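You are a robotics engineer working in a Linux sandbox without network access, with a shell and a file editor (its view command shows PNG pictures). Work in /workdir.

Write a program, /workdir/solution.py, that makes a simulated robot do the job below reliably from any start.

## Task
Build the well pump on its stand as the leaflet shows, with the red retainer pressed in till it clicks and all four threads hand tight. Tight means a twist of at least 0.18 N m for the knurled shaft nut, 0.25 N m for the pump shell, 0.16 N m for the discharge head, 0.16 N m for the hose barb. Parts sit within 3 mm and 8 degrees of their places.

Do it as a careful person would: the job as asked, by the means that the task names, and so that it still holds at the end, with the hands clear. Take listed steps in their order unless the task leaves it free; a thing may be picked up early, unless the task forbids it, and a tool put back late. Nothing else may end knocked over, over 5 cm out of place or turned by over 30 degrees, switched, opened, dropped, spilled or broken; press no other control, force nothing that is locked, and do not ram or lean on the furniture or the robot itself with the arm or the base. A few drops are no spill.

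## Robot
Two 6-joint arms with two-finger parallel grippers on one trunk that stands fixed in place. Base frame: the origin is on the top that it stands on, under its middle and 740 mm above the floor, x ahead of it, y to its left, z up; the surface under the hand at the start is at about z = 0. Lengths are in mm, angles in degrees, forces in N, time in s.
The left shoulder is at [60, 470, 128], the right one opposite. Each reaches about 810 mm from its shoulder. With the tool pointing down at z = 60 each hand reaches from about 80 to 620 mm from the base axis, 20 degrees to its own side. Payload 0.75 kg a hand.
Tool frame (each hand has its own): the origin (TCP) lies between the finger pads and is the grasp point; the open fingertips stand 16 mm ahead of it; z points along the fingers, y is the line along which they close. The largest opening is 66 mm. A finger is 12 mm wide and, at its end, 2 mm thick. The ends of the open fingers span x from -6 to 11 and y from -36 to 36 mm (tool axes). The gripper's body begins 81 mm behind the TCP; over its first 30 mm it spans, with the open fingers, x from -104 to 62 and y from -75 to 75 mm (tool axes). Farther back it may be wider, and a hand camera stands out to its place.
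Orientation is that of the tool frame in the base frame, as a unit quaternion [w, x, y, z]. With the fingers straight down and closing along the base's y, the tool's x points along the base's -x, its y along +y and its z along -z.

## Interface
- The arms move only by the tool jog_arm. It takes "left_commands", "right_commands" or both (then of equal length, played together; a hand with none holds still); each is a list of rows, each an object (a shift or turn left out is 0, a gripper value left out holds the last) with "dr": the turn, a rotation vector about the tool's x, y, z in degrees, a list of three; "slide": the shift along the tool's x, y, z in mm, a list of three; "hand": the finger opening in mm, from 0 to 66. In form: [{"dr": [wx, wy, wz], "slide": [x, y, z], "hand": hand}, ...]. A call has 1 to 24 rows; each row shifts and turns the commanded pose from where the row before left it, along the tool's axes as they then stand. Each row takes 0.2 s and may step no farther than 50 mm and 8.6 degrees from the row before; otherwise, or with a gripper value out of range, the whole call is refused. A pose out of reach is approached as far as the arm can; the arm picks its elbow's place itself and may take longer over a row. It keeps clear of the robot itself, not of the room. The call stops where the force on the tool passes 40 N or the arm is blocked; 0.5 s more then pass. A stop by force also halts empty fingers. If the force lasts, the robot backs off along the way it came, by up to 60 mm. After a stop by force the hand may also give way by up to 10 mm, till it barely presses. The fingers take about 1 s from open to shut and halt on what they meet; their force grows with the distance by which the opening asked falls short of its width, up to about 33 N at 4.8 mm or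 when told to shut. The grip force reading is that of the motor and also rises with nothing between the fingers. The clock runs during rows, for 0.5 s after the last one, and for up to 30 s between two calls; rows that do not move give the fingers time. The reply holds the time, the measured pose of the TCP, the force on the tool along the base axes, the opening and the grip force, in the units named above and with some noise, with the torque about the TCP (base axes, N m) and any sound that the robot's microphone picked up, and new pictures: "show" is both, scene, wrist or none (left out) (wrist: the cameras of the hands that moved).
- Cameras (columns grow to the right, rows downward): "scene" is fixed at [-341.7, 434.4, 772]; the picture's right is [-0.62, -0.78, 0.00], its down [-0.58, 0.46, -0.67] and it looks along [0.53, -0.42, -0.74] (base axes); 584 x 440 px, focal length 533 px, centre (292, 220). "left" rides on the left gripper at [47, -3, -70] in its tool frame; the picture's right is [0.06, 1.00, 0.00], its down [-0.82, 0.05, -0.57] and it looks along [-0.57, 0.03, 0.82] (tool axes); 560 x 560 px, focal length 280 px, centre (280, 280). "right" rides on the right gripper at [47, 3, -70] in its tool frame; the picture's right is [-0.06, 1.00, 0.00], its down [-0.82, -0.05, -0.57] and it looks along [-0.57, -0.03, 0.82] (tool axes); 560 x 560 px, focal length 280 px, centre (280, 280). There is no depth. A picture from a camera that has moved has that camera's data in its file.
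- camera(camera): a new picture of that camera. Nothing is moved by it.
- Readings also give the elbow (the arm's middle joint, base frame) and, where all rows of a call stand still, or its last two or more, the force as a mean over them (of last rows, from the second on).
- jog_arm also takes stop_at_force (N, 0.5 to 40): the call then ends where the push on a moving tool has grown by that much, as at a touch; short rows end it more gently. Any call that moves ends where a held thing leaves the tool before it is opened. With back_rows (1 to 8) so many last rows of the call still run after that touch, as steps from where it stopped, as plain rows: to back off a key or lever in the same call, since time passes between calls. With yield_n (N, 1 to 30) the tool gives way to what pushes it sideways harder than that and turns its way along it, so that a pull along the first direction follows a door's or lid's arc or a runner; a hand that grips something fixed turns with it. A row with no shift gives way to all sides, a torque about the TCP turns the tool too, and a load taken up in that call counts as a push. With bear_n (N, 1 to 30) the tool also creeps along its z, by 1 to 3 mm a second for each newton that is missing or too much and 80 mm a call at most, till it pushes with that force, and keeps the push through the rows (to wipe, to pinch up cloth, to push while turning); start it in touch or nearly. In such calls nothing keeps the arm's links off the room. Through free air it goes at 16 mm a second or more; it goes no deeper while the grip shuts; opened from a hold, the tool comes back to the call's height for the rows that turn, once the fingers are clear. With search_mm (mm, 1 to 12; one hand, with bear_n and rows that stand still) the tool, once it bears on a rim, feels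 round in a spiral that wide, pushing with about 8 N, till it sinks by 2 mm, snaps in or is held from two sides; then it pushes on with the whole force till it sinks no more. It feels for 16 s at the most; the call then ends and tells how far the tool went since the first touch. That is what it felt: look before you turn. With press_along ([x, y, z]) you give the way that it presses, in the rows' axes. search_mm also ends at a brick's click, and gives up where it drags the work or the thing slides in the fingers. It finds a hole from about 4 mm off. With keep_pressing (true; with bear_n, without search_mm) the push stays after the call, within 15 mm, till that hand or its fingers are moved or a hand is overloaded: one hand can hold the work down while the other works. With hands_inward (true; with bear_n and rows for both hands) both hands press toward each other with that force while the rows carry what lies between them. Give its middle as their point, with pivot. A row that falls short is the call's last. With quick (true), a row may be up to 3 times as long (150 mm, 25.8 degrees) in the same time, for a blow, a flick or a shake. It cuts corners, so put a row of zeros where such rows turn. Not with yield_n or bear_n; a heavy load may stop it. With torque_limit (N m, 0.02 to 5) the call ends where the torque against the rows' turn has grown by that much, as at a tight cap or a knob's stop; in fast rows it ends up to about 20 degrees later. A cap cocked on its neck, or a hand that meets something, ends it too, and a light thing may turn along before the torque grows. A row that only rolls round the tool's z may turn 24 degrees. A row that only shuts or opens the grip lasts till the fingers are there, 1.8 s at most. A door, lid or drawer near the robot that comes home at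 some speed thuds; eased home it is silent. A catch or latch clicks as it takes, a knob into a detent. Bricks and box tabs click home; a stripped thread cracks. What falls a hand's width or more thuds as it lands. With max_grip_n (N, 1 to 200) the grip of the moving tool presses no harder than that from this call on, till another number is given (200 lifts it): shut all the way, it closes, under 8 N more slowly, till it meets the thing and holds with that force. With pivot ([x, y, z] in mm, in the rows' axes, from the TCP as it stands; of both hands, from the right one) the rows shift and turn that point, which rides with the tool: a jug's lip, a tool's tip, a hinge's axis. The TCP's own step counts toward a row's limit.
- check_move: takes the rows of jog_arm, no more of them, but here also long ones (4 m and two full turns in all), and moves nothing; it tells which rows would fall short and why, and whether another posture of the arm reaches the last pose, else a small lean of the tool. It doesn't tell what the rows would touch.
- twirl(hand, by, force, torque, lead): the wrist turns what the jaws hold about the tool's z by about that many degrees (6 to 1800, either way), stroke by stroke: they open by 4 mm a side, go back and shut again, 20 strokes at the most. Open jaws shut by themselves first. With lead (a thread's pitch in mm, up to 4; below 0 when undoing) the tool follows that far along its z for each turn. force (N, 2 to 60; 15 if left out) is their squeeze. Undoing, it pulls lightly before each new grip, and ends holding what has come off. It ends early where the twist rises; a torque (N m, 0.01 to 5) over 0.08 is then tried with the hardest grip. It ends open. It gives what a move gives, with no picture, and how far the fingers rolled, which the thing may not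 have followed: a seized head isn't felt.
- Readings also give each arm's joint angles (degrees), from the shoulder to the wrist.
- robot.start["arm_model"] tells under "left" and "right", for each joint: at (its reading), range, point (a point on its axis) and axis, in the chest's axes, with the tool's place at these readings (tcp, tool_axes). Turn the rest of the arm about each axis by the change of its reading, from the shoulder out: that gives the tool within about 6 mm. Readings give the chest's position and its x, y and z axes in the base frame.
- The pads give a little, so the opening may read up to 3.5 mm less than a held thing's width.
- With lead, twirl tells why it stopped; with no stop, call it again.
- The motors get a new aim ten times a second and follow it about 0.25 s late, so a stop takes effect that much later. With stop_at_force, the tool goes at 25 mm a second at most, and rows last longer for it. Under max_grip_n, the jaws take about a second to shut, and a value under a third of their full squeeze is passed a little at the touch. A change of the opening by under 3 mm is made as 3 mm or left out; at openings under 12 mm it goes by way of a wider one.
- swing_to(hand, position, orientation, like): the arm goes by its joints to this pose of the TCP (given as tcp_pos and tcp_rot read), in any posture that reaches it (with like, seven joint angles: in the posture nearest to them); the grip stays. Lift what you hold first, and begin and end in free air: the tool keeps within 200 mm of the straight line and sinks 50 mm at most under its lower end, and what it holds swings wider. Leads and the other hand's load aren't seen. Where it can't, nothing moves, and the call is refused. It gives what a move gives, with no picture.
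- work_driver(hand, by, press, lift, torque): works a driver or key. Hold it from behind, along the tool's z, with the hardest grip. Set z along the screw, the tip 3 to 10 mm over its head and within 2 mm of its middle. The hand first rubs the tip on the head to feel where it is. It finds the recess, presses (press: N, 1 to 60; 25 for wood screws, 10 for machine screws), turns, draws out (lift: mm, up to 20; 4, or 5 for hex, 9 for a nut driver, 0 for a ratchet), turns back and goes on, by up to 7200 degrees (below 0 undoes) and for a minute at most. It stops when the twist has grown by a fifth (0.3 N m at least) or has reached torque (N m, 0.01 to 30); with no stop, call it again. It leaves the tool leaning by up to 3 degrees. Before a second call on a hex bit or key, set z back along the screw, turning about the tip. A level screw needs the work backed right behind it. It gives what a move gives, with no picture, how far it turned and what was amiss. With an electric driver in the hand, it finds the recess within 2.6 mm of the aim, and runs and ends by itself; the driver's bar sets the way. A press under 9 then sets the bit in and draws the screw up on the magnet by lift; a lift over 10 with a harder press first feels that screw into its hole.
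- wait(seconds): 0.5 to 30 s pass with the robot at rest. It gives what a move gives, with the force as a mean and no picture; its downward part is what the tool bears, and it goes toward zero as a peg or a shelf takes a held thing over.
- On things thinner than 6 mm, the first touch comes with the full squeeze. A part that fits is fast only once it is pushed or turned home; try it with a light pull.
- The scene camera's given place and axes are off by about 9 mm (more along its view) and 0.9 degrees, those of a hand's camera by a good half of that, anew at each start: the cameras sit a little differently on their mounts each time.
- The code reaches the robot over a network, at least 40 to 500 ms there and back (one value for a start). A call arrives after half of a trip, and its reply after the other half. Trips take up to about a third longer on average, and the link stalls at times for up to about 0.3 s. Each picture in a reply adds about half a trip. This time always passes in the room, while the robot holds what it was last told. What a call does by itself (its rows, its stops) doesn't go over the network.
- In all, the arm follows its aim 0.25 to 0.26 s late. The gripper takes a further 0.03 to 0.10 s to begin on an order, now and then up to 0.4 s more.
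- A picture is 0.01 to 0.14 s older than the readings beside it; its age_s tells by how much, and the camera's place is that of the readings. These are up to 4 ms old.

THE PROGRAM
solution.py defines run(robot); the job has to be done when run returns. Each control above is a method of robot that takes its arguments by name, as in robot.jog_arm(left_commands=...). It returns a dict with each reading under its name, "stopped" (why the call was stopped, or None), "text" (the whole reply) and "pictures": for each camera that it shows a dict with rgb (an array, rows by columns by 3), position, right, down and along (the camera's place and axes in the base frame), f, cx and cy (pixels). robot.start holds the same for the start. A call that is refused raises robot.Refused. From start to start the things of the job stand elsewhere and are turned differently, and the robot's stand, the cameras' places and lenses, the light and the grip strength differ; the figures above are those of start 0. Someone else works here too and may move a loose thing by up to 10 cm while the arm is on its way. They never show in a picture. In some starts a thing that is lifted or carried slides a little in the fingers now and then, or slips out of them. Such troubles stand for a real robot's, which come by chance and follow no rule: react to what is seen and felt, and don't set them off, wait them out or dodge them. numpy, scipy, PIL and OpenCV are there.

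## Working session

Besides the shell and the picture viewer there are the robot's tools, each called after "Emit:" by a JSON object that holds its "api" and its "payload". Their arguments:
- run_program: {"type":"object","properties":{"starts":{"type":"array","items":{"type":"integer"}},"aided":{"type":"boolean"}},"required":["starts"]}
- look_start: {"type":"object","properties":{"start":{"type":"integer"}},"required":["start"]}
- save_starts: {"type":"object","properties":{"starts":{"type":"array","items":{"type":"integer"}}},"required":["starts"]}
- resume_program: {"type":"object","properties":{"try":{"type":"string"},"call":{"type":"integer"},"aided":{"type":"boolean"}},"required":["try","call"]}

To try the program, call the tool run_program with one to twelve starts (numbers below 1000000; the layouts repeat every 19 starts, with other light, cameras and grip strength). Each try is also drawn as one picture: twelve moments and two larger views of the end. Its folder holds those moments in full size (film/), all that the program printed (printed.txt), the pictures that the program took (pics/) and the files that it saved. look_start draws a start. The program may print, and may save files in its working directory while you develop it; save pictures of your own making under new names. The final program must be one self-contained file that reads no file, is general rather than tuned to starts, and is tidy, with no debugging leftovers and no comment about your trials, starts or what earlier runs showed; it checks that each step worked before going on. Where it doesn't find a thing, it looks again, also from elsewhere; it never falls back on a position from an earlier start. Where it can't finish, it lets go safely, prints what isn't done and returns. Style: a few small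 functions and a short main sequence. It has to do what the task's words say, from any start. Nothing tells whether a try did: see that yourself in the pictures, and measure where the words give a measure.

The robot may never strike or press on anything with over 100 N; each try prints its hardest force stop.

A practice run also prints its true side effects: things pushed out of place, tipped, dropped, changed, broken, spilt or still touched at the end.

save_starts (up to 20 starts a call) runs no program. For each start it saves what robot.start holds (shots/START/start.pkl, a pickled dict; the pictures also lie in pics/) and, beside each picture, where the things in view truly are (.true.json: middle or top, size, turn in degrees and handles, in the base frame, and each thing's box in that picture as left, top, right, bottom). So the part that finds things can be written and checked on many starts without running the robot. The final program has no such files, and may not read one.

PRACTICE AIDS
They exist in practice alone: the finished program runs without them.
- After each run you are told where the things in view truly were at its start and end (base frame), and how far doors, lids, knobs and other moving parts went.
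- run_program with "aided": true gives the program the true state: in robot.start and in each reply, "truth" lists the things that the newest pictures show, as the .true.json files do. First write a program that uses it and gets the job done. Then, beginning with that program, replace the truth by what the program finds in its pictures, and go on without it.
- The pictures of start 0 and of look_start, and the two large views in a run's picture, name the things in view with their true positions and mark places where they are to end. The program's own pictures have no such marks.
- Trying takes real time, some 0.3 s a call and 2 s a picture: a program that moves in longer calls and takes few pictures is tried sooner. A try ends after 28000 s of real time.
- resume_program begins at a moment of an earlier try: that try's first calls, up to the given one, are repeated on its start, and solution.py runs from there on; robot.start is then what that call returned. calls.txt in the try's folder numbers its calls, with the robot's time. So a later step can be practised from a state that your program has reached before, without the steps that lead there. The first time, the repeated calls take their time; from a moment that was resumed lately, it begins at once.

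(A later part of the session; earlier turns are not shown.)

```bash
cd /workdir && cat src/d_calib.py src/e_parts.py src/f_find.py src/g_plan.py
```

```text
# ---------------------------------------------------------------- calibration

def feature_matches(pictures):
    """Points seen twice: the two pictures' numbers and the two lines of sight in the camera's axes."""
    sift = cv2.SIFT_create(1500, contrastThreshold=0.02, enable_precise_upscale=True)
    found, matches = [], []
    for i, picture in enumerate(pictures):
        points, looks = sift.detectAndCompute(cv2.cvtColor(picture['rgb'], cv2.COLOR_RGB2GRAY), None)
        pixels = np.array([p.pt for p in points]) + 0.5 - (picture['cx'], picture['cy'])
        rays = np.c_[pixels / picture['f'], np.ones(len(points))]
        for j, (other_rays, other_looks) in enumerate(found):
            for best, second in cv2.BFMatcher().knnMatch(looks, other_looks, k=2):
                a, b = rays[best.queryIdx], other_rays[best.trainIdx]
                if best.distance < 0.7 * second.distance and length(a - b) > 0.015:
                    matches.append([i, j, *a, *b])
        found.append((rays, looks))
    matches = np.array(matches)
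    return matches[:, 0].astype(int), matches[:, 1].astype(int), matches[:, 2:5], matches[:, 5:]


def fingertip_edges(side):
    """The end of an open finger, and the two edges that run back from it."""
    c = finger_corners(FULL_OPEN, side)
    return segments(c[[0, 0, 2]], [c[2], 0.6 * c[0] + 0.4 * c[4], 0.8 * c[2] + 0.1 * (c[6] + c[7])], 15)


def camera_shift(arm, shots):
    """How far the camera sits from its given place, by where it sees the open fingers."""
    angles, width, picture = shots[0]
    backdrop = np.percentile([shot[2]['rgb'] for shot in shots], 75, axis=0)
    view = View(arm, angles, width, dict(picture, rgb=backdrop))
    view.clear[:] = 1
    fingers = Wire(np.vstack([fingertip_edges(side) for side in (-1, 1)]))
    T = search(fingers, view.tool, [view], [20, 20, 20, 0, 0, 0], rounds=6, count=20000)
    T, _ = refine(fingers, T, [view], [5, 5, 5, 0, 0, 0])
    dbg('fingers', _)  #DBG
    return (inverse(T) @ view.tool @ arm.mount_error)[:3, 3]


def calibrate(arm, shots, matches):
    """Finds the joint offsets and the camera's mount under which matched lines of sight meet. Tells whether they do."""
    first, second, rays_a, rays_b = matches
    mounts = [inverse(arm.forward(angles)) @ camera_of(picture) for angles, _, picture in shots]

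    def misses(values):
        error = nudged(np.eye(4), values[6:])
        cameras = np.array([arm.forward(angles + values[:6]) @ error @ mount
                            for (angles, _, _), mount in zip(shots, mounts)])
        a = np.einsum('nij,nj->ni', cameras[first, :3, :3], rays_a)
        b = np.einsum('nij,nj->ni', cameras[second, :3, :3], rays_b)
        base = cameras[first, :3, 3] - cameras[second, :3, 3]
        line_a = np.einsum('nji,nj->ni', cameras[first, :3, :2], np.cross(base, b))
        line_b = np.einsum('nji,nj->ni', cameras[second, :3, :2], np.cross(base, a))
        return shots[0][2]['f'] * (np.cross(base, b) * a).sum(1) / np.hypot(length(line_a), length(line_b) + 1e-6)

    likely = np.r_[np.zeros(6), camera_shift(arm, shots), np.zeros(3)]
    spread = np.array([0.01, 0.4, 0.4, 2, 2, 2, 0.3, 0.3, 0.3, 0.5, 0.5, 0.5])
    pairs = first * len(shots) + second
    share = np.minimum(1, 40 / np.bincount(pairs)[pairs])
    values = likely.copy()
    for scale in np.geomspace(12, 0.7, 25):
        miss = misses(values)
        J = np.array([(misses(values + d) - miss) * 1e3 for d in np.eye(12) * 1e-3]).T
        weight = share / (2 * scale * (1 + (miss / scale) ** 2)) ** 2
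        normal = J.T @ (J * weight[:, None]) + np.diag(spread ** -2.0)
        values -= np.linalg.solve(normal, J.T @ (weight * miss) + (values - likely) / spread ** 2)
    arm.offsets, arm.mount_error = values[:6], nudged(np.eye(4), values[6:])
    dbg('calib', arm.side, values, len(miss), (abs(miss) < 1).sum(), np.median(abs(miss)[abs(miss) < 2]))  #DBG
    return (abs(miss) < 1).sum() > 150


def find_heading(arm, shots):
    """Finds the offset of the first joint, which only the trunk's foot can tell. Returns False if that is not seen."""
    views = best_views([View(arm, *shot) for shot in shots], 40 * Z)
    T = search(TRUNK, np.eye(4), views, [25, 3, 2, 0, 0, 0], count=1500)
    T, support = refine(TRUNK, T, views, [2, 2, 2, 0, 0, 0])
    dbg('trunk', T[:3, 3], support)  #DBG
    arm.offsets[0] += yaw_of(-arm.shoulder) - yaw_of(T[:3, 3] - arm.shoulder)
    return support > 0.3


def triangulated(views, matches):
    """The places of the matched points."""
    first, second, *rays = matches
    cameras = np.array([view.camera for view in views])
    a, b = (np.einsum('nij,nj->ni', cameras[k, :3, :3], ray / length(ray)[:, None]) for k, ray in zip(matches, rays))
    base, across = cameras[second, :3, 3] - cameras[first, :3, 3], np.cross(a, b)
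    depth = (np.cross(base, b) * across).sum(1) / length(across) ** 2
    met = (abs((base * across).sum(1)) < 1.5 * length(across)) & (length(across) > 0.1) & (depth > 0)
    return (cameras[first, :3, 3] + depth[:, None] * a)[met]


# ---------------------------------------------------------------- the parts and the leaflet

def tube(bore, radius, top, foot=0):
    return [(bore, foot), (radius, foot), (radius, top), (bore, top)]


def hexagon(flats, height):
    return circle(flats / 3 ** 0.5, height, 6)


class Kind:
    """A kind of part: its shape, how it looks from above, and where it is gripped.

    top is a ring on its upper side (inner radius, outer radius, height), colour that ring's against the table's;
    waist is the diameter and the height at which the fingers take it; side is the side on which it is laid out.
    """

    def __init__(self, name, side, profiles, top, colour, waist):
        self.name, self.side, self.shape = name, side, Shape(profiles)
        self.top, self.colour, self.waist = top, colour, waist


SCREEN = Kind('inlet screen', 'right', [tube(25.5, 28, 26)],
              top=(24, 29, 26), colour=(0.25, -0.22, -0.35), waist=(56, 18))
IMPELLER = Kind('impeller', 'left', [tube(12.9, 20.1, 8.1), tube(6.2, 9.5, 20, 2)],
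                top=(12, 20, 8), colour=(0.3, -0.2, -0.23), waist=(19, 15.5))
DIFFUSER = Kind('diffuser', 'left', [[(21.8, 0), (24.5, 0), (24.5, 20.1), (21.4, 20.1), (21.4, 22.6), (10, 22.6),
                                      (10, 18), (21.8, 18)]],
                top=(8, 24, 22), colour=(-0.43, -0.24, -0.41), waist=(49, 10))
SLEEVE = Kind('bearing sleeve', 'left', [[(4.3, 0), (9.4, 0), (9.4, 12), (5.1, 12), (4.3, 11.2)]],
              top=(0, 9, 12), colour=(-0.5, -0.22, -0.39), waist=(19, 8))
NUT = Kind('shaft nut', 'left', [[(4.1, 0), (14.1, 0), (14.1, 12), (4.9, 12), (4.1, 11.2)]],
           top=(4, 14, 12), colour=(0.1, 0.0, 0.5), waist=(27, 7))
SHELL = Kind('pump shell', 'right', [tube(25.5, 28, 156)],
             top=(24, 29, 156), colour=(0.35, -0.27, -0.39), waist=(56, 130))
HEAD = Kind('discharge head', 'right', [[(9, 0), (25, 0), (25, 10.6), (28.2, 10.6), (28.2, 27.6), (26, 30.4),
                                         (20, 30.4), (20, 41.5), (15.8, 41.5), (15.8, 22.5), (9, 22.5)]],
            top=(9, 28, 30), colour=(-0.25, -0.52, -0.85), waist=(56, 20))
POPPET = Kind('valve poppet', 'right', [[(0, 0), (6.8, 0), (6.8, 9.9), (14, 9.9), (14, 12.8), (6, 12.8), (6, 41.6),
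                                         (0, 41.6)]],
              top=(0, 14, 13), colour=(0.3, -0.23, -0.33), waist=(12, 36))
RETAINER = Kind('retainer', 'right', [[(8, 0), (14.3, 0), (15.8, 2), (15.8, 6), (18.5, 6), (18.5, 14), (6.5, 14),
                                       (6.5, 2)]],
                top=(6, 18, 14), colour=(0.0, 0.85, -0.3), waist=(37, 12))
BARB = Kind('hose barb', 'right', [[(20, 0), (25.3, 0), (25.3, 24), (23.4, 26.2), (11.4, 26.2), (11.4, 58), (8.7, 58),
                                    (8.7, 22), (20, 22)]],
            top=(9, 25, 26), colour=(-0.2, 0.16, 0.58), waist=(50, 14))
STAND = Kind('stand', None, [[(0, 10), (28.5, 10), (28.5, 18), (24.5, 18), (24.5, 57), (21.7, 57), (21.7, 60), (0, 60)],
                             tube(0, 4, 186, 158)],
             top=(30, 62, 10), colour=(-0.17, -0.8, -0.44), waist=None)
PLAINEST_FIRST = [HEAD, RETAINER, BARB, POPPET, SHELL, SCREEN, DIFFUSER, IMPELLER, NUT, SLEEVE]
PLATE = np.array([[60, 60, 10], [-60, 60, 10], [-60, -60, 10], [60, -60, 10]])
TRUNK = Shape([[(0, 0), (50.3, 0), (50.3, 46.5), (46, 51.5), (0, 51.5)]], cores=[tube(0, 38, 51.5, 40)])


class Step:
    """A step of the leaflet. Heights are those of the part's foot over the table.

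    seat: where it ends. rest: where it is let go, if that is higher. drop: how much higher still it may be let go.
    gates: where it meets something that it has little play on. tight: below this it takes a firm push.
    thread: the pitch of its thread and the twist that makes it tight.
    """

    def __init__(self, kind, seat, gates, rest=None, drop=0, tight=0, thread=None):
        self.kind, self.seat, self.gates, self.drop, self.tight, self.thread = kind, seat, gates, drop, tight, thread
        self.rest = rest or seat
        self.symmetry = 60 if kind is IMPELLER else 10    # the steps in which it may be turned about the axis


LEAFLET = [
    Step(SCREEN, 18, [186, 57], drop=25),
    *(step for rise in range(0, 100, 20) for step in (Step(IMPELLER, 60 + rise, [184, 156], tight=153),
                                                      Step(DIFFUSER, 57 + rise, [168, 62 + rise]))),
    Step(SLEEVE, 160, [186]),
    Step(NUT, 172, [186], rest=179, thread=(1.25, 0.18)),
    Step(SHELL, 44, [157], rest=50, thread=(2, 0.25)),
    Step(HEAD, 190, [200], rest=196, thread=(2, 0.16)),
    Step(POPPET, 204, [223], rest=207),
    Step(RETAINER, 226, [244], rest=228.5),
    Step(BARB, 220, [240], rest=226, thread=(2, 0.16))]


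class Part:
    def __init__(self, kind, pose):
        self.kind, self.pose = kind, pose

    def hull(self):
        return apply(self.pose, self.kind.shape.hull)


def pump_shape(steps):
    """The stand with these steps done. Its x axis points at the label and at a corner of the shaft."""
    profiles = [profile + (0, step.seat) for step in steps for profile in step.kind.shape.profiles]
    edges = np.vstack([polygon(PLATE, 40), segments(hexagon(11.8, 60), hexagon(11.8, 153), 25)])
    return Shape(STAND.shape.profiles + profiles, edges, cores=[tube(0, 5.9, 158, 58)])

# ---------------------------------------------------------------- finding things

CELL = 2.0
TABLE = np.mgrid[-110:520:CELL, -540:540:CELL, 0:1][..., 0].transpose(1, 2, 0)
FOUND, STILL_THERE = 0.42, 0.33    # the share of its edges that a thing has to show: anywhere, and at its known place


def colours_at(views, points):
    """Each view's colours at the points, and how much it counts there: most from above."""
    colours, weights = [], []
    for view in views:
        pixels, sight = view.project(points), view.eye - points
        colours.append(sample(view.colour, pixels))
        weights.append(sample(view.clear, pixels) * np.maximum(sight[..., 2] / length(sight) - 0.45, 0) ** 2)
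    return np.array(colours), np.array(weights)


def table_colour(views):
    colours, weights = colours_at(views, TABLE[35:195:4, 90:-90:4])
    return np.median(colours[weights > 0.02], axis=0)


def likeness(colours, colour):
    """Above 0 where colours, taken against the table's, are nearer to this colour than to the table's."""
    scale = np.array([0.5, 1, 1])
    nearer = length(colours * scale) - 1.3 * length((colours - colour) * scale)
    return np.clip(nearer / length(colour * scale), -0.3, 1)


def laid(shape, tilt):
    """The pose of a shape that is tilted about y and touches the table, with its middle over the origin."""
    hull = apply(turn(Y * tilt), shape.hull)
    return shift(-np.r_[hull[:, :2].mean(0), hull[:, 2].min()]) @ turn(Y * tilt)


def likely_poses(kind, views, table, taken, count, lying=False):
    """The poses on the table, outside the taken circles, at which the colours are most like a part of this kind."""
    (inner, outer, height), shape = kind.top, kind.shape
    grid = np.dstack(np.mgrid[-50:51, -50:51]) * CELL
    if lying:
        height, turns = 1.5 * shape.radius, [turn(Z * yaw) for yaw in range(0, 180, 15)]
        attitudes = [T @ laid(shape, 90) for T in turns]
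        outside = [(abs(grid @ T[:2, :2]) - (shape.height / 2, 0.8 * shape.radius)).max(-1) for T in turns]
    else:
        attitudes, outside = [np.eye(4)], [np.where(length(grid) < inner, 1, length(grid) - outer)]
    colours, weights = colours_at(views, TABLE + Z * (height + 6))
    like = (likeness(colours - table, kind.colour) * weights).sum(0) / (weights.sum(0) + 0.02)
    masks = [(far <= 0, abs(far - 11) < 5) for far in outside]
    score = np.array([cv2.filter2D(like, -1, 1.3 * on / on.sum() - around / around.sum()) for on, around in masks])
    for place, reach in taken:
        score[:, length(TABLE[..., :2] - place[:2]) < reach + 0.5 * outer] = -1
    for _ in range(count):
        attitude, row, column = np.unravel_index(score.argmax(), score.shape)
        if score.max() > 0.25:
            yield shift(TABLE[row, column] + 6 * Z) @ attitudes[attitude]
        score[:, length(TABLE - TABLE[row, column]) < outer + 12] = -1


def even_spots(arm, views):
    """Spots where the arm can set a part down, the evenest and handiest first."""
    colours, weights = colours_at(views, TABLE + 4 * Z)
    mosaic = ((colours - arm.table) * weights[..., None]).sum(0) / (weights.sum(0)[..., None] + 1e-6)
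    change = length(np.dstack(np.gradient(cv2.GaussianBlur(mosaic, (0, 0), 1.5), axis=(0, 1))))
    rough = cv2.dilate(change + (weights.sum(0) < 0.03), cv2.getStructuringElement(cv2.MORPH_ELLIPSE, (33, 33)))
    cost = (100 * rough + length(TABLE - (200, 210 * arm.sign, 0)) / 50)[::6, ::6].ravel()
    return TABLE[::6, ::6].reshape(-1, 3)[cost.argsort()[:300]]


def best_views(views, point, count=5):
    """The views that show a point unhidden and from nearest."""
    shown = [view for view in views if sample(view.clear, view.project(point + circle(12, 0, 8))[None]).mean() > 0.7]
    return sorted(shown, key=lambda view: length(view.eye - point))[:count]


def locate(kind, T, views):
    """Fits a part that stands, leans or lies about at T. Returns its pose and the share of its edges found."""
    shape, lying = kind.shape, tilt_of(T) > 45
    views = best_views(views, apply(T, Z * (shape.height / 2 if lying else kind.top[2])))
    fits = []
    for tilt, count in ((0, 500), (28, 3000)):
        spread = [6, 6, 5 + shape.height / 8, 10 + tilt / 3, 10, 0] if lying else [6, 6, 5, tilt, tilt, 0]
        found = search(shape, T, views, spread, count=count + 3000 * lying)
        fits.append(refine(shape, found, views, [2, 2, 2, spread[3] / 4, spread[4] / 4, 0]))
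    return max(fits, key=lambda fit: fit[1] + 0.03 * (tilt_of(fit[0]) < 0.1))


def end_for_end(kind, T):
    return T @ shift(Z * kind.shape.height) @ turn(X * 180)


def label_seen(T, views):
    """How much of the shell's teal label the views show at its upper end, less what they show at the lower one."""
    rings = np.array([circle(28, z, 90) for z in (*range(100, 140, 4), *range(20, 60, 4))])
    points, outward, seen = apply(T, rings), (rings * (1, 1, 0)) @ T[:3, :3].T, 0
    for view in views:
        shown = (sample(view.clear, view.project(points)) > 0.9) & (((view.eye - points) * outward).sum(-1) > 0)
        if shown.any():
            colours = sample(view.colour, view.project(points))
            _, red, green = (colours - np.median(colours[shown], axis=0)).transpose(2, 0, 1)
            teal = shown & (red < -0.3) & (green - red > 0.3)
            seen += teal[:10].sum() - teal[10:].sum()
    dbg('label', seen)  #DBG
    return seen


def turned_to_socket(T, views):
    """An impeller's pose, turned so that its x axis points at a corner of its hexagonal hole."""
    socket, views = Wire(polygon(hexagon(12.1, 20), 10)), best_views(views, apply(T, 20 * Z)) or views
    poses = [T @ turn(Z * angle) for angle in range(0, 60, 10)]
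    return max((refine(socket, each, views, [0.3, 0.3, 0.1, 0.1, 0.1, 5]) for each in poses), key=lambda fit: fit[1])[0]


def oriented(kind, T, views):
    """A part's pose with what its round outline does not tell: the shell's upper end, the turn of an impeller."""
    if kind is SHELL and label_seen(T, views) < -8:
        return end_for_end(kind, T)
    return turned_to_socket(T, views) if kind is IMPELLER else T


def locate_stand(shape, place, views):
    """Fits the stand about at a place. Returns its pose and the share of its edges found."""
    views = best_views(views, place + 40 * Z, 6)
    plate = Wire(polygon(PLATE, 30))
    poses = [search(plate, shift(place) @ turn(Z * yaw), views, [15, 15, 2, 0, 0, 15], count=3000)
             for yaw in (0, 30, 60)]
    T = max((refine(plate, each, views, [2, 2, 1, 0, 0, 2]) for each in poses), key=lambda fit: fit[1])[0]

    def lettering(side):
        colours, weights = colours_at(views, apply(side, np.mgrid[42:53, -28:29, 10:11][..., 0].T))
        weights = weights * (colours[..., 1] < 0.15)    # not the brass
        white = (colours[..., :2].sum(-1) * weights).sum((1, 2)) / (weights.sum((1, 2)) + 1e-9)
        return np.percentile(white[weights.sum((1, 2)) > 0.2 * weights.sum((1, 2)).max()], 30)

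    sides = [T @ turn(Z * angle) for angle in range(0, 360, 90)]
    return refine(shape, max(sides, key=lettering), views, [2, 2, 2, 0.5, 0.5, 1])


def leaflet_surface(points):
    """Points all over the leaflet, which is the plane behind the parts that holds most of the given points."""
    points = points[(abs(points - (420, 0, 205)) < (190, 400, 195)).all(1)]
    a, b, c = points[CHANCE.integers(len(points), size=(3, 300))]
    normals = np.cross(b - a, c - a)
    near = abs(points @ normals.T - (a * normals).sum(1)) < 4 * length(normals)
    points = points[near[:, near.sum(0).argmax()]]
    plane = np.linalg.lstsq(np.c_[np.ones(len(points)), points[:, 1:]], points[:, 0], rcond=None)[0]
    low, high = np.percentile(points[:, 1], [0.5, 99.5])
    y, z = (grid.ravel() for grid in np.mgrid[low - 30:high + 30:22j, 0:280:15j])
    return np.c_[plane[0] + plane[1] * y + plane[2] * z, y, z]


# ---------------------------------------------------------------- room to move

GRIPPER = np.array([[[-30, -80, -115], [30, 80, -76]], [[25, -14, -125], [62, 14, -68]],
                    [[-110, -32, -150], [-30, 32, -84]], [[-42, -45, -240], [42, 45, -115]]])    # boxes, tool frame
GRIPPER_CORNERS = np.array([[box[i, 0], box[j, 1], box[k, 2]] for box in GRIPPER for i, j, k in np.ndindex(2, 2, 2)])
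WALL = 498    # the left elbow meets a wall beyond this y


def robot_surface(arms):
    """Points all over the trunk and the feet of the arms."""
    foot = [circle(r, z, 24) for r, z in ((50, 8), (50, 28), (50, 47), (45, 68), (33, 88), (33, 108))]
    neck = [circle(24, z, 10) - X * 0.3 * (z - 110) for z in range(125, 480, 20)]
    bases = [circle(r, z, 30) + arm.shoulder * (1, 1, 0)
             for arm in arms for r, z in ((98, 15), (70, 45), (65, 75), (60, 110), (55, 145))]
    return np.vstack(foot + neck + bases)


def slack(arm, angles):
    """How many degrees a posture is from a joint's end, the wrist's dead point, full stretch and the wall."""
    elbow = arm.chain(angles)[0]
    return min(168 - abs(angles[[0, 3, 5]]).max(), 75 - angles[1], angles[2] - 14, 158 - angles[2],
               angles[4] - 14, 120 - angles[4], (WALL - elbow[1, 3]) / 5)


def room(arm, angles, opening, points, load=None):
    """How far the arm and its load keep from the points and the table, beyond what each of its parts needs."""
    _, wrist, T = arm.chain(angles)
    local = apply(inverse(T), points)
    local = local[length(local + 80 * Z) < 260]
    body = np.maximum(GRIPPER[:, 0] - local[:, None], local[:, None] - GRIPPER[:, 1]).max(2)
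    back, aside = 15.5 - local[:, 2], abs(local[:, 1]) - opening / 2
    fingers = np.max([abs(local[:, 0] - 3) - 5 - 0.3 * back, -aside, aside - 2 - 0.42 * back, -back, back - 92], axis=0)
    forearm = apply(inverse(wrist), points)
    forearm[:, 2] -= np.clip(forearm[:, 2], -arm.links[1], 0)
    gaps = [body.min(initial=99) - 6, fingers.min(initial=99) - 2, length(forearm).min() - 48,
            apply(T, GRIPPER_CORNERS)[:, 2].min() - 16]
    if load:
        shape, held = load.kind.shape, apply(inverse(load.pose), local)
        outside = [length(held[:, :2]) - shape.radius, -held[:, 2], held[:, 2] - shape.height]
        gaps.append(np.max(outside, axis=0).min(initial=99))
    return min(gaps)


def route(arm, goal, points):
    """A way from where the arm is to a posture, clear of the points: the direct one, or one by way of others."""
    start = arm.posture
    tips = np.vstack([PADS + 5 * Z] + ([arm.load.hull()] if arm.load else []))

    def clear(angles):
        return min(room(arm, angles, arm.width, points, arm.load), apply(arm.forward(angles), tips)[:, 2].min() - 8)

    ends = [(arm.forward(angles), clear(angles)) for angles in (start, goal)]
    least = min(slack(arm, start), slack(arm, goal), 0) - 0.5

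    def passable(angles, margin):
        away = [length(gap(end, arm.forward(angles))) for end, _ in ends]
        needed = min(margin, *(there - 2 + margin / 150 * far for (_, there), far in zip(ends, away)))
        return slack(arm, angles) >= least and clear(angles) >= needed

    for margin in (22, 15, 9):
        for attempt in range(250):
            stops = [start]
            for share in np.sort(CHANCE.uniform(-0.1, 1.1, min(attempt, 1 + attempt % 2)).clip(0, 1)):
                step = np.r_[CHANCE.normal(0, 0.4, 2), CHANCE.uniform(0, 1), CHANCE.normal(0, 0.06, 3)]
                between = arm.forward(start + share * (goal - start))
                stops.append(arm.solve(nudged(between, step * min(40 + 4 * attempt, 260))))
            legs = list(zip(stops, stops[1:] + [goal]))
            if all(passable(angles, margin) for angles in stops[1:]):
                if all(passable(angles, margin) for a, b in legs for angles in arm.sweep(b, a, fine=2)):
                    if attempt > 100 or margin < 22: dbg('route', margin, attempt)  #DBG
                    return [angles for a, b in legs for angles in arm.sweep(b, a) + [b]][:-1]
    raise Trouble('there is no free way for the %s arm' % arm.side)


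def awkwardness(arm, poses, opening, points, load=None):
    """What it costs to stand in each of these poses; infinite where the arm cannot."""
    cost = 0
    for T in poses:
        angles = arm.solve(T)
        free = slack(arm, angles)
        space = room(arm, angles, opening, points, load) if free > 0 else -1
        if space < 0:
            return np.inf
        cost = max(cost, 12 / (2 + space) + 20 / (3 + free) + (abs(angles[3]) + abs(angles[5])) / 200)
    return cost
```

```bash
cd /workdir && cat src/h_bench.py src/i_hand.py
```

```text
# ---------------------------------------------------------------- the bench

# Views over the left half of the table (x, y, z, yaw, pitch); the right arm takes them mirrored.
TOUR = np.array([(200, 240, 250, 0, -10), (60, 185, 240, 0, -10), (110, 180, 222, -60, 0), (130, 180, 222, -135, -5),
                 (170, 130, 215, -115, 35), (190, 110, 215, -75, 20), (200, 120, 215, -35, 35), (220, 160, 215, 10, 10),
                 (180, 70, 225, -75, 35), (170, 230, 240, -45, -15)])
ELSEWHERE = np.array([(260, 250, 235, -100, -15), (230, 300, 235, -30, -12), (60, 220, 235, -110, -15)])
PARKED = (200, 260, 250, -30, -12)


def viewpoint(arm, x, y, z, yaw, pitch):
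    return tool([x, y * arm.sign, z], yaw * arm.sign, pitch)


def on_pump(arm, height, angle=0.0):
    return arm.stand @ shift(Z * height) @ turn(Z * angle)


def on_axis(arm, T):
    return length((inverse(arm.stand) @ T)[:2, 3]) < 15


def sits(arm, step, T, highest):
    """Whether a step's part at T stands straight on the pump, no higher than that. Small parts measure less well."""
    T, play = inverse(arm.stand) @ T, 2 if step.kind.shape.radius > 19 else 3.5
    return length(T[:2, 3]) < 2 * play and step.seat - play - 1 < T[2, 3] < highest + play and tilt_of(T) < 3 * play


class Bench:
    """What is known of the table: the loose parts, the stand, what is built on it, and the fixed things."""

    def __init__(self, robot):
        self.arms = [Arm(robot, 'right'), Arm(robot, 'left')]
        self.busy = self.arms[-1]    # the other arm is out of the way
        self.parts, self.done, self.pump = [], [], pump_shape([])
        self.mishaps = 0    # in the step at hand
        self.fixed = robot_surface(self.arms)

    @property
    def todo(self):
        return LEAFLET[len(self.done):]

    def missing(self):
        """The kinds of the parts that are still needed and whose places are not known."""
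        return list((Counter(step.kind for step in self.todo) - Counter(part.kind for part in self.parts)).elements())

    def on_pump(self):
        """The part that is on the pump but not yet done with, in a list."""
        return [part for part in self.parts if on_axis(self.busy, part.pose)][-1:]

    def placed(self, step):
        """Whether the step's part has got down the pump as far as it goes without a turn or a click."""
        return any(sits(self.busy, step, part.pose, step.rest) for part in self.on_pump())

    def nearer_arm(self):
        """The arm that reaches the top of the pump more easily."""
        return min(self.arms, key=lambda arm: length(arm.stand[:3, 3] - arm.shoulder) + 20 * (arm is not self.busy))

    def move_stand(self, arm, T):
        """Notes that an arm has seen the stand at T. For the other arm it has slid and turned by as much."""
        slide = gap(arm.stand, T) * (1, 1, 0, 0, 0, 1)
        for each in self.arms:
            each.stand = T if each is arm else nudged(each.stand, slide)

    def finish(self, step):
        self.parts.remove(*self.on_pump())
        self.done.append(step)
        self.pump = pump_shape(self.done)
        if step.thread:
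            look_at_stand(self, self.busy, [self.busy.look()])

    def ranked(self, options):
        """Options in the order of their costs; after mishaps, those that are nearly as good get their turn."""
        return sorted(options, key=lambda option: option[0] + CHANCE.normal(0, 0.7 * self.mishaps))

    def obstacles(self, arm, without=None):
        """Points on everything that this arm has to keep clear of."""
        plate = np.mgrid[-60:61:20, -60:61:20, 10:11].reshape(3, -1).T
        return np.vstack([self.fixed, apply(arm.stand, np.vstack([self.pump.hull, plate]))]
                         + [part.hull() for part in self.parts if part is not without])

    def taken(self, arm):
        """The circles on the table where no further part can be."""
        return ([(np.zeros(3), 52), (arm.stand[:3, 3], 30)] + [(each.shoulder, 115) for each in self.arms]
                + [(apply(part.pose, Z * z), part.kind.shape.radius) for part in self.parts
                   for z in np.arange(10, part.kind.shape.height, 30)])

    def travel(self, arm, T, **options):
        if arm is not self.busy:
            self.park()
            self.busy = arm
        arm.follow(route(arm, arm.solve(T), self.obstacles(arm)), **options)

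    def park(self):
        self.travel(self.busy, viewpoint(self.busy, *PARKED))

    def shape_on_axis(self, step):
        """The shape of a step's part, as far as the pump lets it be seen."""
        cores = [profile - (0, step.rest) for profile in self.pump.profiles]
        return Shape(step.kind.shape.profiles, cores=cores)


def find_stand(bench, arm, views):
    """Looks for the stand anywhere on the table. Tells whether it was found."""
    for T in likely_poses(STAND, views, arm.table, [], 3):
        T, support = locate_stand(bench.pump, T[:3, 3] * (1, 1, 0), views)
        dbg('stand', T[:3, 3], yaw_of(T[:, 0]), support)  #DBG
        if support > FOUND:
            arm.stand = T
            return True
    return False


def look_at_stand(bench, arm, views):
    """Measures anew where the stand is, since it shifts a little as it is worked on. Tells whether it was seen."""
    close, wide = (refine(bench.pump, T, views, [2, 2, 0, 0.5, 0.5, 1])
                   for T in (arm.stand, search(bench.pump, arm.stand, views, [6, 6, 0, 0, 0, 8], count=800)))
    T, support = wide if wide[1] > close[1] + 0.02 else close
    dbg('stand', gap(arm.stand, T)[[0, 1, 5]], support, tilt_of(T))  #DBG
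    if support > STILL_THERE:
        bench.move_stand(arm, T)
    return support > STILL_THERE


def find_parts(bench, arm, views, kinds):
    """Adds the missing parts of these kinds that the views show, standing or else lying."""
    for kind in (kind for kind in PLAINEST_FIRST if kind in kinds):
        for lying in (False, True):
            count = bench.missing().count(kind)
            for T in likely_poses(kind, views, arm.table, bench.taken(arm), count + 6, lying) if count else ():
                poses = [T, end_for_end(kind, T)] if lying else [T]
                T, support = max((locate(kind, each, views) for each in poses), key=lambda fit: fit[1])
                dbg('found' if support > FOUND else 'not', kind.name, T[:3, 3], tilt_of(T), support)  #DBG
                if support > FOUND:
                    bench.parts.append(Part(kind, oriented(kind, T, views)))
                if kind not in bench.missing():
                    break


def find_on_axis(bench, arm, views):
    """Adds the next part if it has come to rest on the pump, where it is most likely in its place."""
    step = bench.todo[0]
    shape, views = bench.shape_on_axis(step), best_views(views, on_pump(arm, step.rest)[:3, 3])
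    heights = [step.rest, *np.arange(step.seat, max(step.gates) + 9, 10)]
    fits = [measure(shape, on_pump(arm, z), views, 6, 15) for z in heights]
    fits = [(support + 0.05 * sits(arm, step, T, step.rest), T) for T, support in fits
            if (inverse(arm.stand) @ T)[2, 3] > step.seat - 3]
    support, T = max(fits, key=lambda fit: fit[0], default=(0, None))
    if fits: dbg('on axis', (inverse(arm.stand) @ T)[:3, 3], tilt_of(T), support)  #DBG
    if support > FOUND + 0.02:
        bench.parts.append(Part(step.kind, oriented(step.kind, T, views)))


def own_kinds(arm):
    return [step.kind for step in LEAFLET if step.kind.side == arm.side]


def survey(bench, arm):
    """The arm looks over its half of the table, calibrates itself, and finds the stand and the parts there."""
    shots = []
    for aside in (0, 1, -1):
        for place in TOUR + aside * np.array([8, 0, 5, -8, 0]):
            arm.follow(arm.sweep(arm.solve(viewpoint(arm, *place))), look=True)
            shots = shots[-15:] + [arm.shot()]
        matches = feature_matches([picture for _, _, picture in shots])
        if calibrate(arm, shots, matches) and find_heading(arm, shots):
            views = [View(arm, *shot) for shot in shots]
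            arm.table = table_colour(views)
            if find_stand(bench, arm, views):
                arm.spots = even_spots(arm, views)
                bench.fixed = np.vstack([bench.fixed, leaflet_surface(triangulated(views, matches))])
                return find_parts(bench, arm, views, own_kinds(arm))
    raise Trouble('the %s arm has not found its bearings' % arm.side)


def take_stock(bench):
    """Finds everything on the table; an arm that has missed a part looks again from elsewhere."""
    for arm in bench.arms:
        arm.go(shift([-20, 0, 25]) @ arm.pose, viewpoint(arm, *PARKED))
    for arm in bench.arms:
        survey(bench, arm)
    for arm in bench.arms:
        if set(bench.missing()) & set(own_kinds(arm)):
            look_around(bench, arm)


def look_around(bench, arm):
    """Looks over the arm's half of the table again, from other places, and finds the things there anew."""
    views = []
    for place in np.vstack([TOUR[:-1], ELSEWHERE]):
        T = viewpoint(arm, *place + CHANCE.uniform(-1, 1, 5) * (20, 20, 0, 15, 5) + (0, 0, 10, 0, 0))
        if awkwardness(arm, [T], FULL_OPEN + 20, bench.obstacles(arm)) < 5:
            bench.travel(arm, T, hand=FULL_OPEN, look=True)
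            views.append(arm.look())
    if not look_at_stand(bench, arm, best_views(views, on_pump(arm, 60)[:3, 3])):
        if not find_stand(bench, arm, views):
            raise Trouble('the stand is not to be seen')
        for each in bench.arms:
            each.stand = arm.stand
    arm.spots = even_spots(arm, views)
    for part in list(bench.parts):
        near = best_views(views, apply(part.pose, Z * part.kind.top[2]))
        if on_axis(arm, part.pose):
            bench.parts.remove(part)
        elif part.pose[1, 3] * arm.sign > -40 and len(near) > 1:
            part.pose, support = measure(part.kind.shape, part.pose, near, 4, 5)
            if support < FOUND:
                dbg('gone', part.kind.name, part.pose[:3, 3], support)  #DBG
                bench.parts.remove(part)
            part.pose = oriented(part.kind, part.pose, views)
    find_parts(bench, arm, views, own_kinds(arm) + [bench.todo[0].kind])
    if bench.todo[0].kind in bench.missing():
        find_on_axis(bench, arm, views)


# ---------------------------------------------------------------- taking and setting down

HOVER = 45.0    # how far over a part the hand looks at it
LYING = (90, -90)    # the tilts of a part on its side
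LIGHT, FIRM = 7.0, 27.0    # the push for what slides on, and for what is a tight fit


def opening_for(kind):
    return min(kind.waist[0] + 15, FULL_OPEN)


def grip_at(height, yaw, pitch):
    """The tool's pose in the frame of the part that it holds."""
    return tool(Z * height, yaw, pitch) @ shift(-PADS)


def hover(T):
    """The tool's pose from which its open fingers come down round a part."""
    up = Z - T[:3, 1] * T[2, 1]
    return shift(HOVER * up / length(up)) @ T


def over(arm, place, height):
    """The tool's pose when what it holds is that high over a place."""
    return shift(arm.stand[:3, 2] * height) @ place @ inverse(arm.load.pose)


def height_over(arm, place):
    return (arm.pose @ arm.load.pose - place)[:3, 3] @ arm.stand[:3, 2]


def holds(arm):
    return arm.load is not None and -6 < arm.width - arm.load.kind.waist[0] < 3


def grips_on(bench, part, height, pitches):
    """The ways to take a part at this height of it: the cost, the arm, the yaw and the pitch."""
    rest_of_it = apply(part.pose, part.kind.shape.hull[part.kind.shape.hull[:, 2] > height + 25])
    for arm in bench.arms:
        points = np.vstack([bench.obstacles(arm, part), rest_of_it])
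        for pitch in pitches:
            for yaw in range(0, 360, 10):
                T = part.pose @ grip_at(height, yaw, pitch)
                if abs(T[2, 1]) < 0.42 and T[2, 2] < -0.4:
                    cost = awkwardness(arm, [T, hover(T)], opening_for(part.kind), points) + 15 * abs(T[2, 1])
                    if cost < np.inf:
                        yield cost + 3 * (arm.side != part.kind.side), arm, yaw, pitch


def look_at(bench, arm, part, views):
    """Measures a part anew, with one more picture."""
    views.append(arm.look())
    shape = bench.shape_on_axis(bench.todo[0]) if on_axis(arm, part.pose) else part.kind.shape
    T, support = measure(shape, part.pose, views, 8, 8)
    dbg('look', part.kind.name, gap(part.pose, T), support)  #DBG
    if support < FOUND:
        raise Trouble('the %s is not where it was' % part.kind.name)
    part.pose = T


def pick(bench, arm, part, grip):
    """Grips a part, and lifts it unless it sits on the pump."""
    kind, views, arm.heard = part.kind, [], ''
    dbg('pick', arm.side, kind.name, part.pose[:3, 3], tilt_of(part.pose), 'pitch', 180 - tilt_of(grip))  #DBG
    bench.travel(arm, hover(part.pose @ grip), hand=opening_for(kind), look=True)
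    look_at(bench, arm, part, views)
    arm.go(hover(part.pose @ grip), part.pose @ grip, step=12, look=True)
    look_at(bench, arm, part, views)
    arm.trim(part.pose @ grip, PADS, (1.8, 1.8, 1.8))
    if kind is IMPELLER:
        T = turned_to_socket(part.pose, views)
        dbg('socket', wrap(turn_of(inverse(T) @ part.pose)[2], 60))  #DBG
        part.pose = T @ turn(Z * 60 * round(turn_of(inverse(T) @ part.pose)[2] / 60))
    arm.grip(0)
    dbg('gripped', arm.width, gap(arm.pose, part.pose @ grip))  #DBG
    arm.load = Part(kind, inverse(arm.pose) @ part.pose)
    arm.load.pose[1, 3] -= apply(arm.load.pose, apply(grip, PADS))[1]
    bench.parts.remove(part)
    if not holds(arm):
        raise Trouble('the fingers missed the %s' % kind.name)
    if not on_axis(arm, part.pose):
        arm.go(hover(arm.pose), step=15)


def look_at_load(arm):
    """Measures the part in the fingers anew. Returns the view with that part left out."""
    view, load = arm.look(), arm.load
    if not holds(arm):
        raise Trouble('the %s has slipped out of the fingers' % load.kind.name)
    T, support = measure(load.kind.shape, view.tool @ load.pose, [view], 9, 20)
    dbg('load', gap(load.pose, inverse(view.tool) @ T), support, arm.width)  #DBG
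    if support < 0.9 * STILL_THERE:
        raise Trouble('the %s has slid in the fingers' % load.kind.name)
    load.pose = inverse(view.tool) @ T
    view.cover(apply(T, load.kind.shape.hull))
    return view


def press(arm, place, lowest, seat=-np.inf, tight=-np.inf):
    """Brings the held part down over a place, as far as the lowest height or till it stays. Returns its height.

    Short of its seat the push grows with what the part lags behind: up to a light one, or a firm one below tight.
    """
    force, height = 0.0, height_over(arm, place)
    while height > lowest + 1 and not arm.clicked:
        most, give = FIRM if height < tight else LIGHT, arm.give(arm.angles)[1]
        aim = max(height - np.clip((LIGHT + 2) * give, 5, 9), lowest)
        force = np.clip(force, 0, max(most + 2 - (height - aim) / give, 0))
        went_on = arm.feel(over(arm, place, aim), force)
        before, height = height, height_over(arm, place)
        force += (height - aim) / give
        dbg('press', (inverse(place) @ arm.pose @ arm.load.pose)[:3, 3], gap(over(arm, place, height), arm.pose)[3:], force, arm.reply.get(arm.side + '_mean force'))  #DBG
        if went_on and force > 4 and arm.pressure < 2:    # it lags behind without touching anything
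            arm.learn_command()
            force = 0.0
        elif not went_on or (before - height < 1 and (force > most or height < seat + 0.8)):
            break
    return height


def draw_back(arm):
    """Draws the open fingers back, as far as the arm can."""
    ways = [arm.pose @ shift(-Z * back) for back in (35, 25, 15, 5)]
    arm.go(next((T for T in ways if slack(arm, arm.solve(T)) > -4), ways[-1]), step=10, look=True)


def withdraw(arm, opening):
    arm.settle(5)
    arm.load = None
    arm.grip(opening)
    draw_back(arm)


def release(bench, arm, shape, *places):
    """Lets go, and measures where the part has come to rest: where it was held or at one of the places."""
    kind, places = arm.load.kind, (arm.pose @ arm.load.pose,) + places
    withdraw(arm, opening_for(kind))
    views = [arm.look()]
    T, support = max((measure(shape, place, views, 8, 15) for place in places), key=lambda fit: fit[1])
    dbg('released', kind.name, gap(places[-1], T), support)  #DBG
    if support < FOUND:
        raise Trouble('the %s has not stayed where it was put' % kind.name)
    bench.parts.append(Part(kind, T))


def resting_place(bench, arm, load, tilts):
    """Where a held part can be set down with room round it, at the first of these tilts that the grip allows."""
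    shape, points = load.kind.shape, bench.obstacles(arm)
    low = points[points[:, 2] < 120, :2]
    square = turn(Z * (90 - yaw_of(load.pose[1, :3])))    # turns the fingers' closing line to y
    for tilt in tilts:
        reach = length(apply(laid(shape, tilt), shape.hull)[:, :2]).max() + 32
        for spot in [spot for spot in arm.spots if length(low - spot[:2]).min() > reach][:25]:
            places = [shift(spot) @ turn(Z * yaw) @ laid(shape, tilt) @ square for yaw in range(0, 360, 15)]
            costs = [awkwardness(arm, [shift(Z * z) @ place @ inverse(load.pose) for z in (0, HOVER)],
                                 opening_for(load.kind), points) for place in places]
            if min(costs) < 6:
                return places[np.argmin(costs)]
    return None


def standing_tilts(kind):
    """The tilts from which a part that is let go comes to stand on its foot."""
    return (0, 15, -15, 30, -30) if kind.shape.height < 2.5 * kind.shape.radius else (0,)


def set_down(bench, arm):
    """Sets the held part down on a free spot of the table, standing if the grip allows it."""
    kind = arm.load.kind
    place = resting_place(bench, arm, arm.load, standing_tilts(kind) + LYING)
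    if place is None:
        raise Trouble('there is no place to set the %s down' % kind.name)
    dbg('set down', place[:3, 3], tilt_of(place))  #DBG
    bench.travel(arm, over(arm, place, HOVER), look=True)
    look_at_load(arm)
    arm.go(over(arm, place, 25), step=8)
    press(arm, place, -8)
    corners = apply(arm.pose, arm.load.hull())
    release(bench, arm, kind.shape, shift(np.r_[place[:2, 3], corners[:, 2].min()]))


def rearrange(bench, parts):
    """Takes one of the parts in whatever grip is possible, and sets it down where it is easier to take."""
    kind = parts[0].kind
    height, pitches = min(kind.waist[1], 85), [*range(-60, 61, 10), -140, -130, 130, 140]
    options = bench.ranked((cost + abs(pitch) / 20, part, arm, yaw, pitch) for part in parts
                           for cost, arm, yaw, pitch in grips_on(bench, part, height, pitches))

    @cache
    def can_be_set_down(arm, pitch, tilts):
        return resting_place(bench, arm, Part(kind, inverse(grip_at(height, 0, pitch))), tilts) is not None

    for tilts in ((0,), standing_tilts(kind), LYING):
        for _, part, arm, yaw, pitch in options:
            if can_be_set_down(arm, pitch, tilts):
                pick(bench, arm, part, grip_at(height, yaw, pitch))
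                look_at_load(arm)
                return set_down(bench, arm)
    raise Trouble('the %s cannot be gripped' % kind.name)
```

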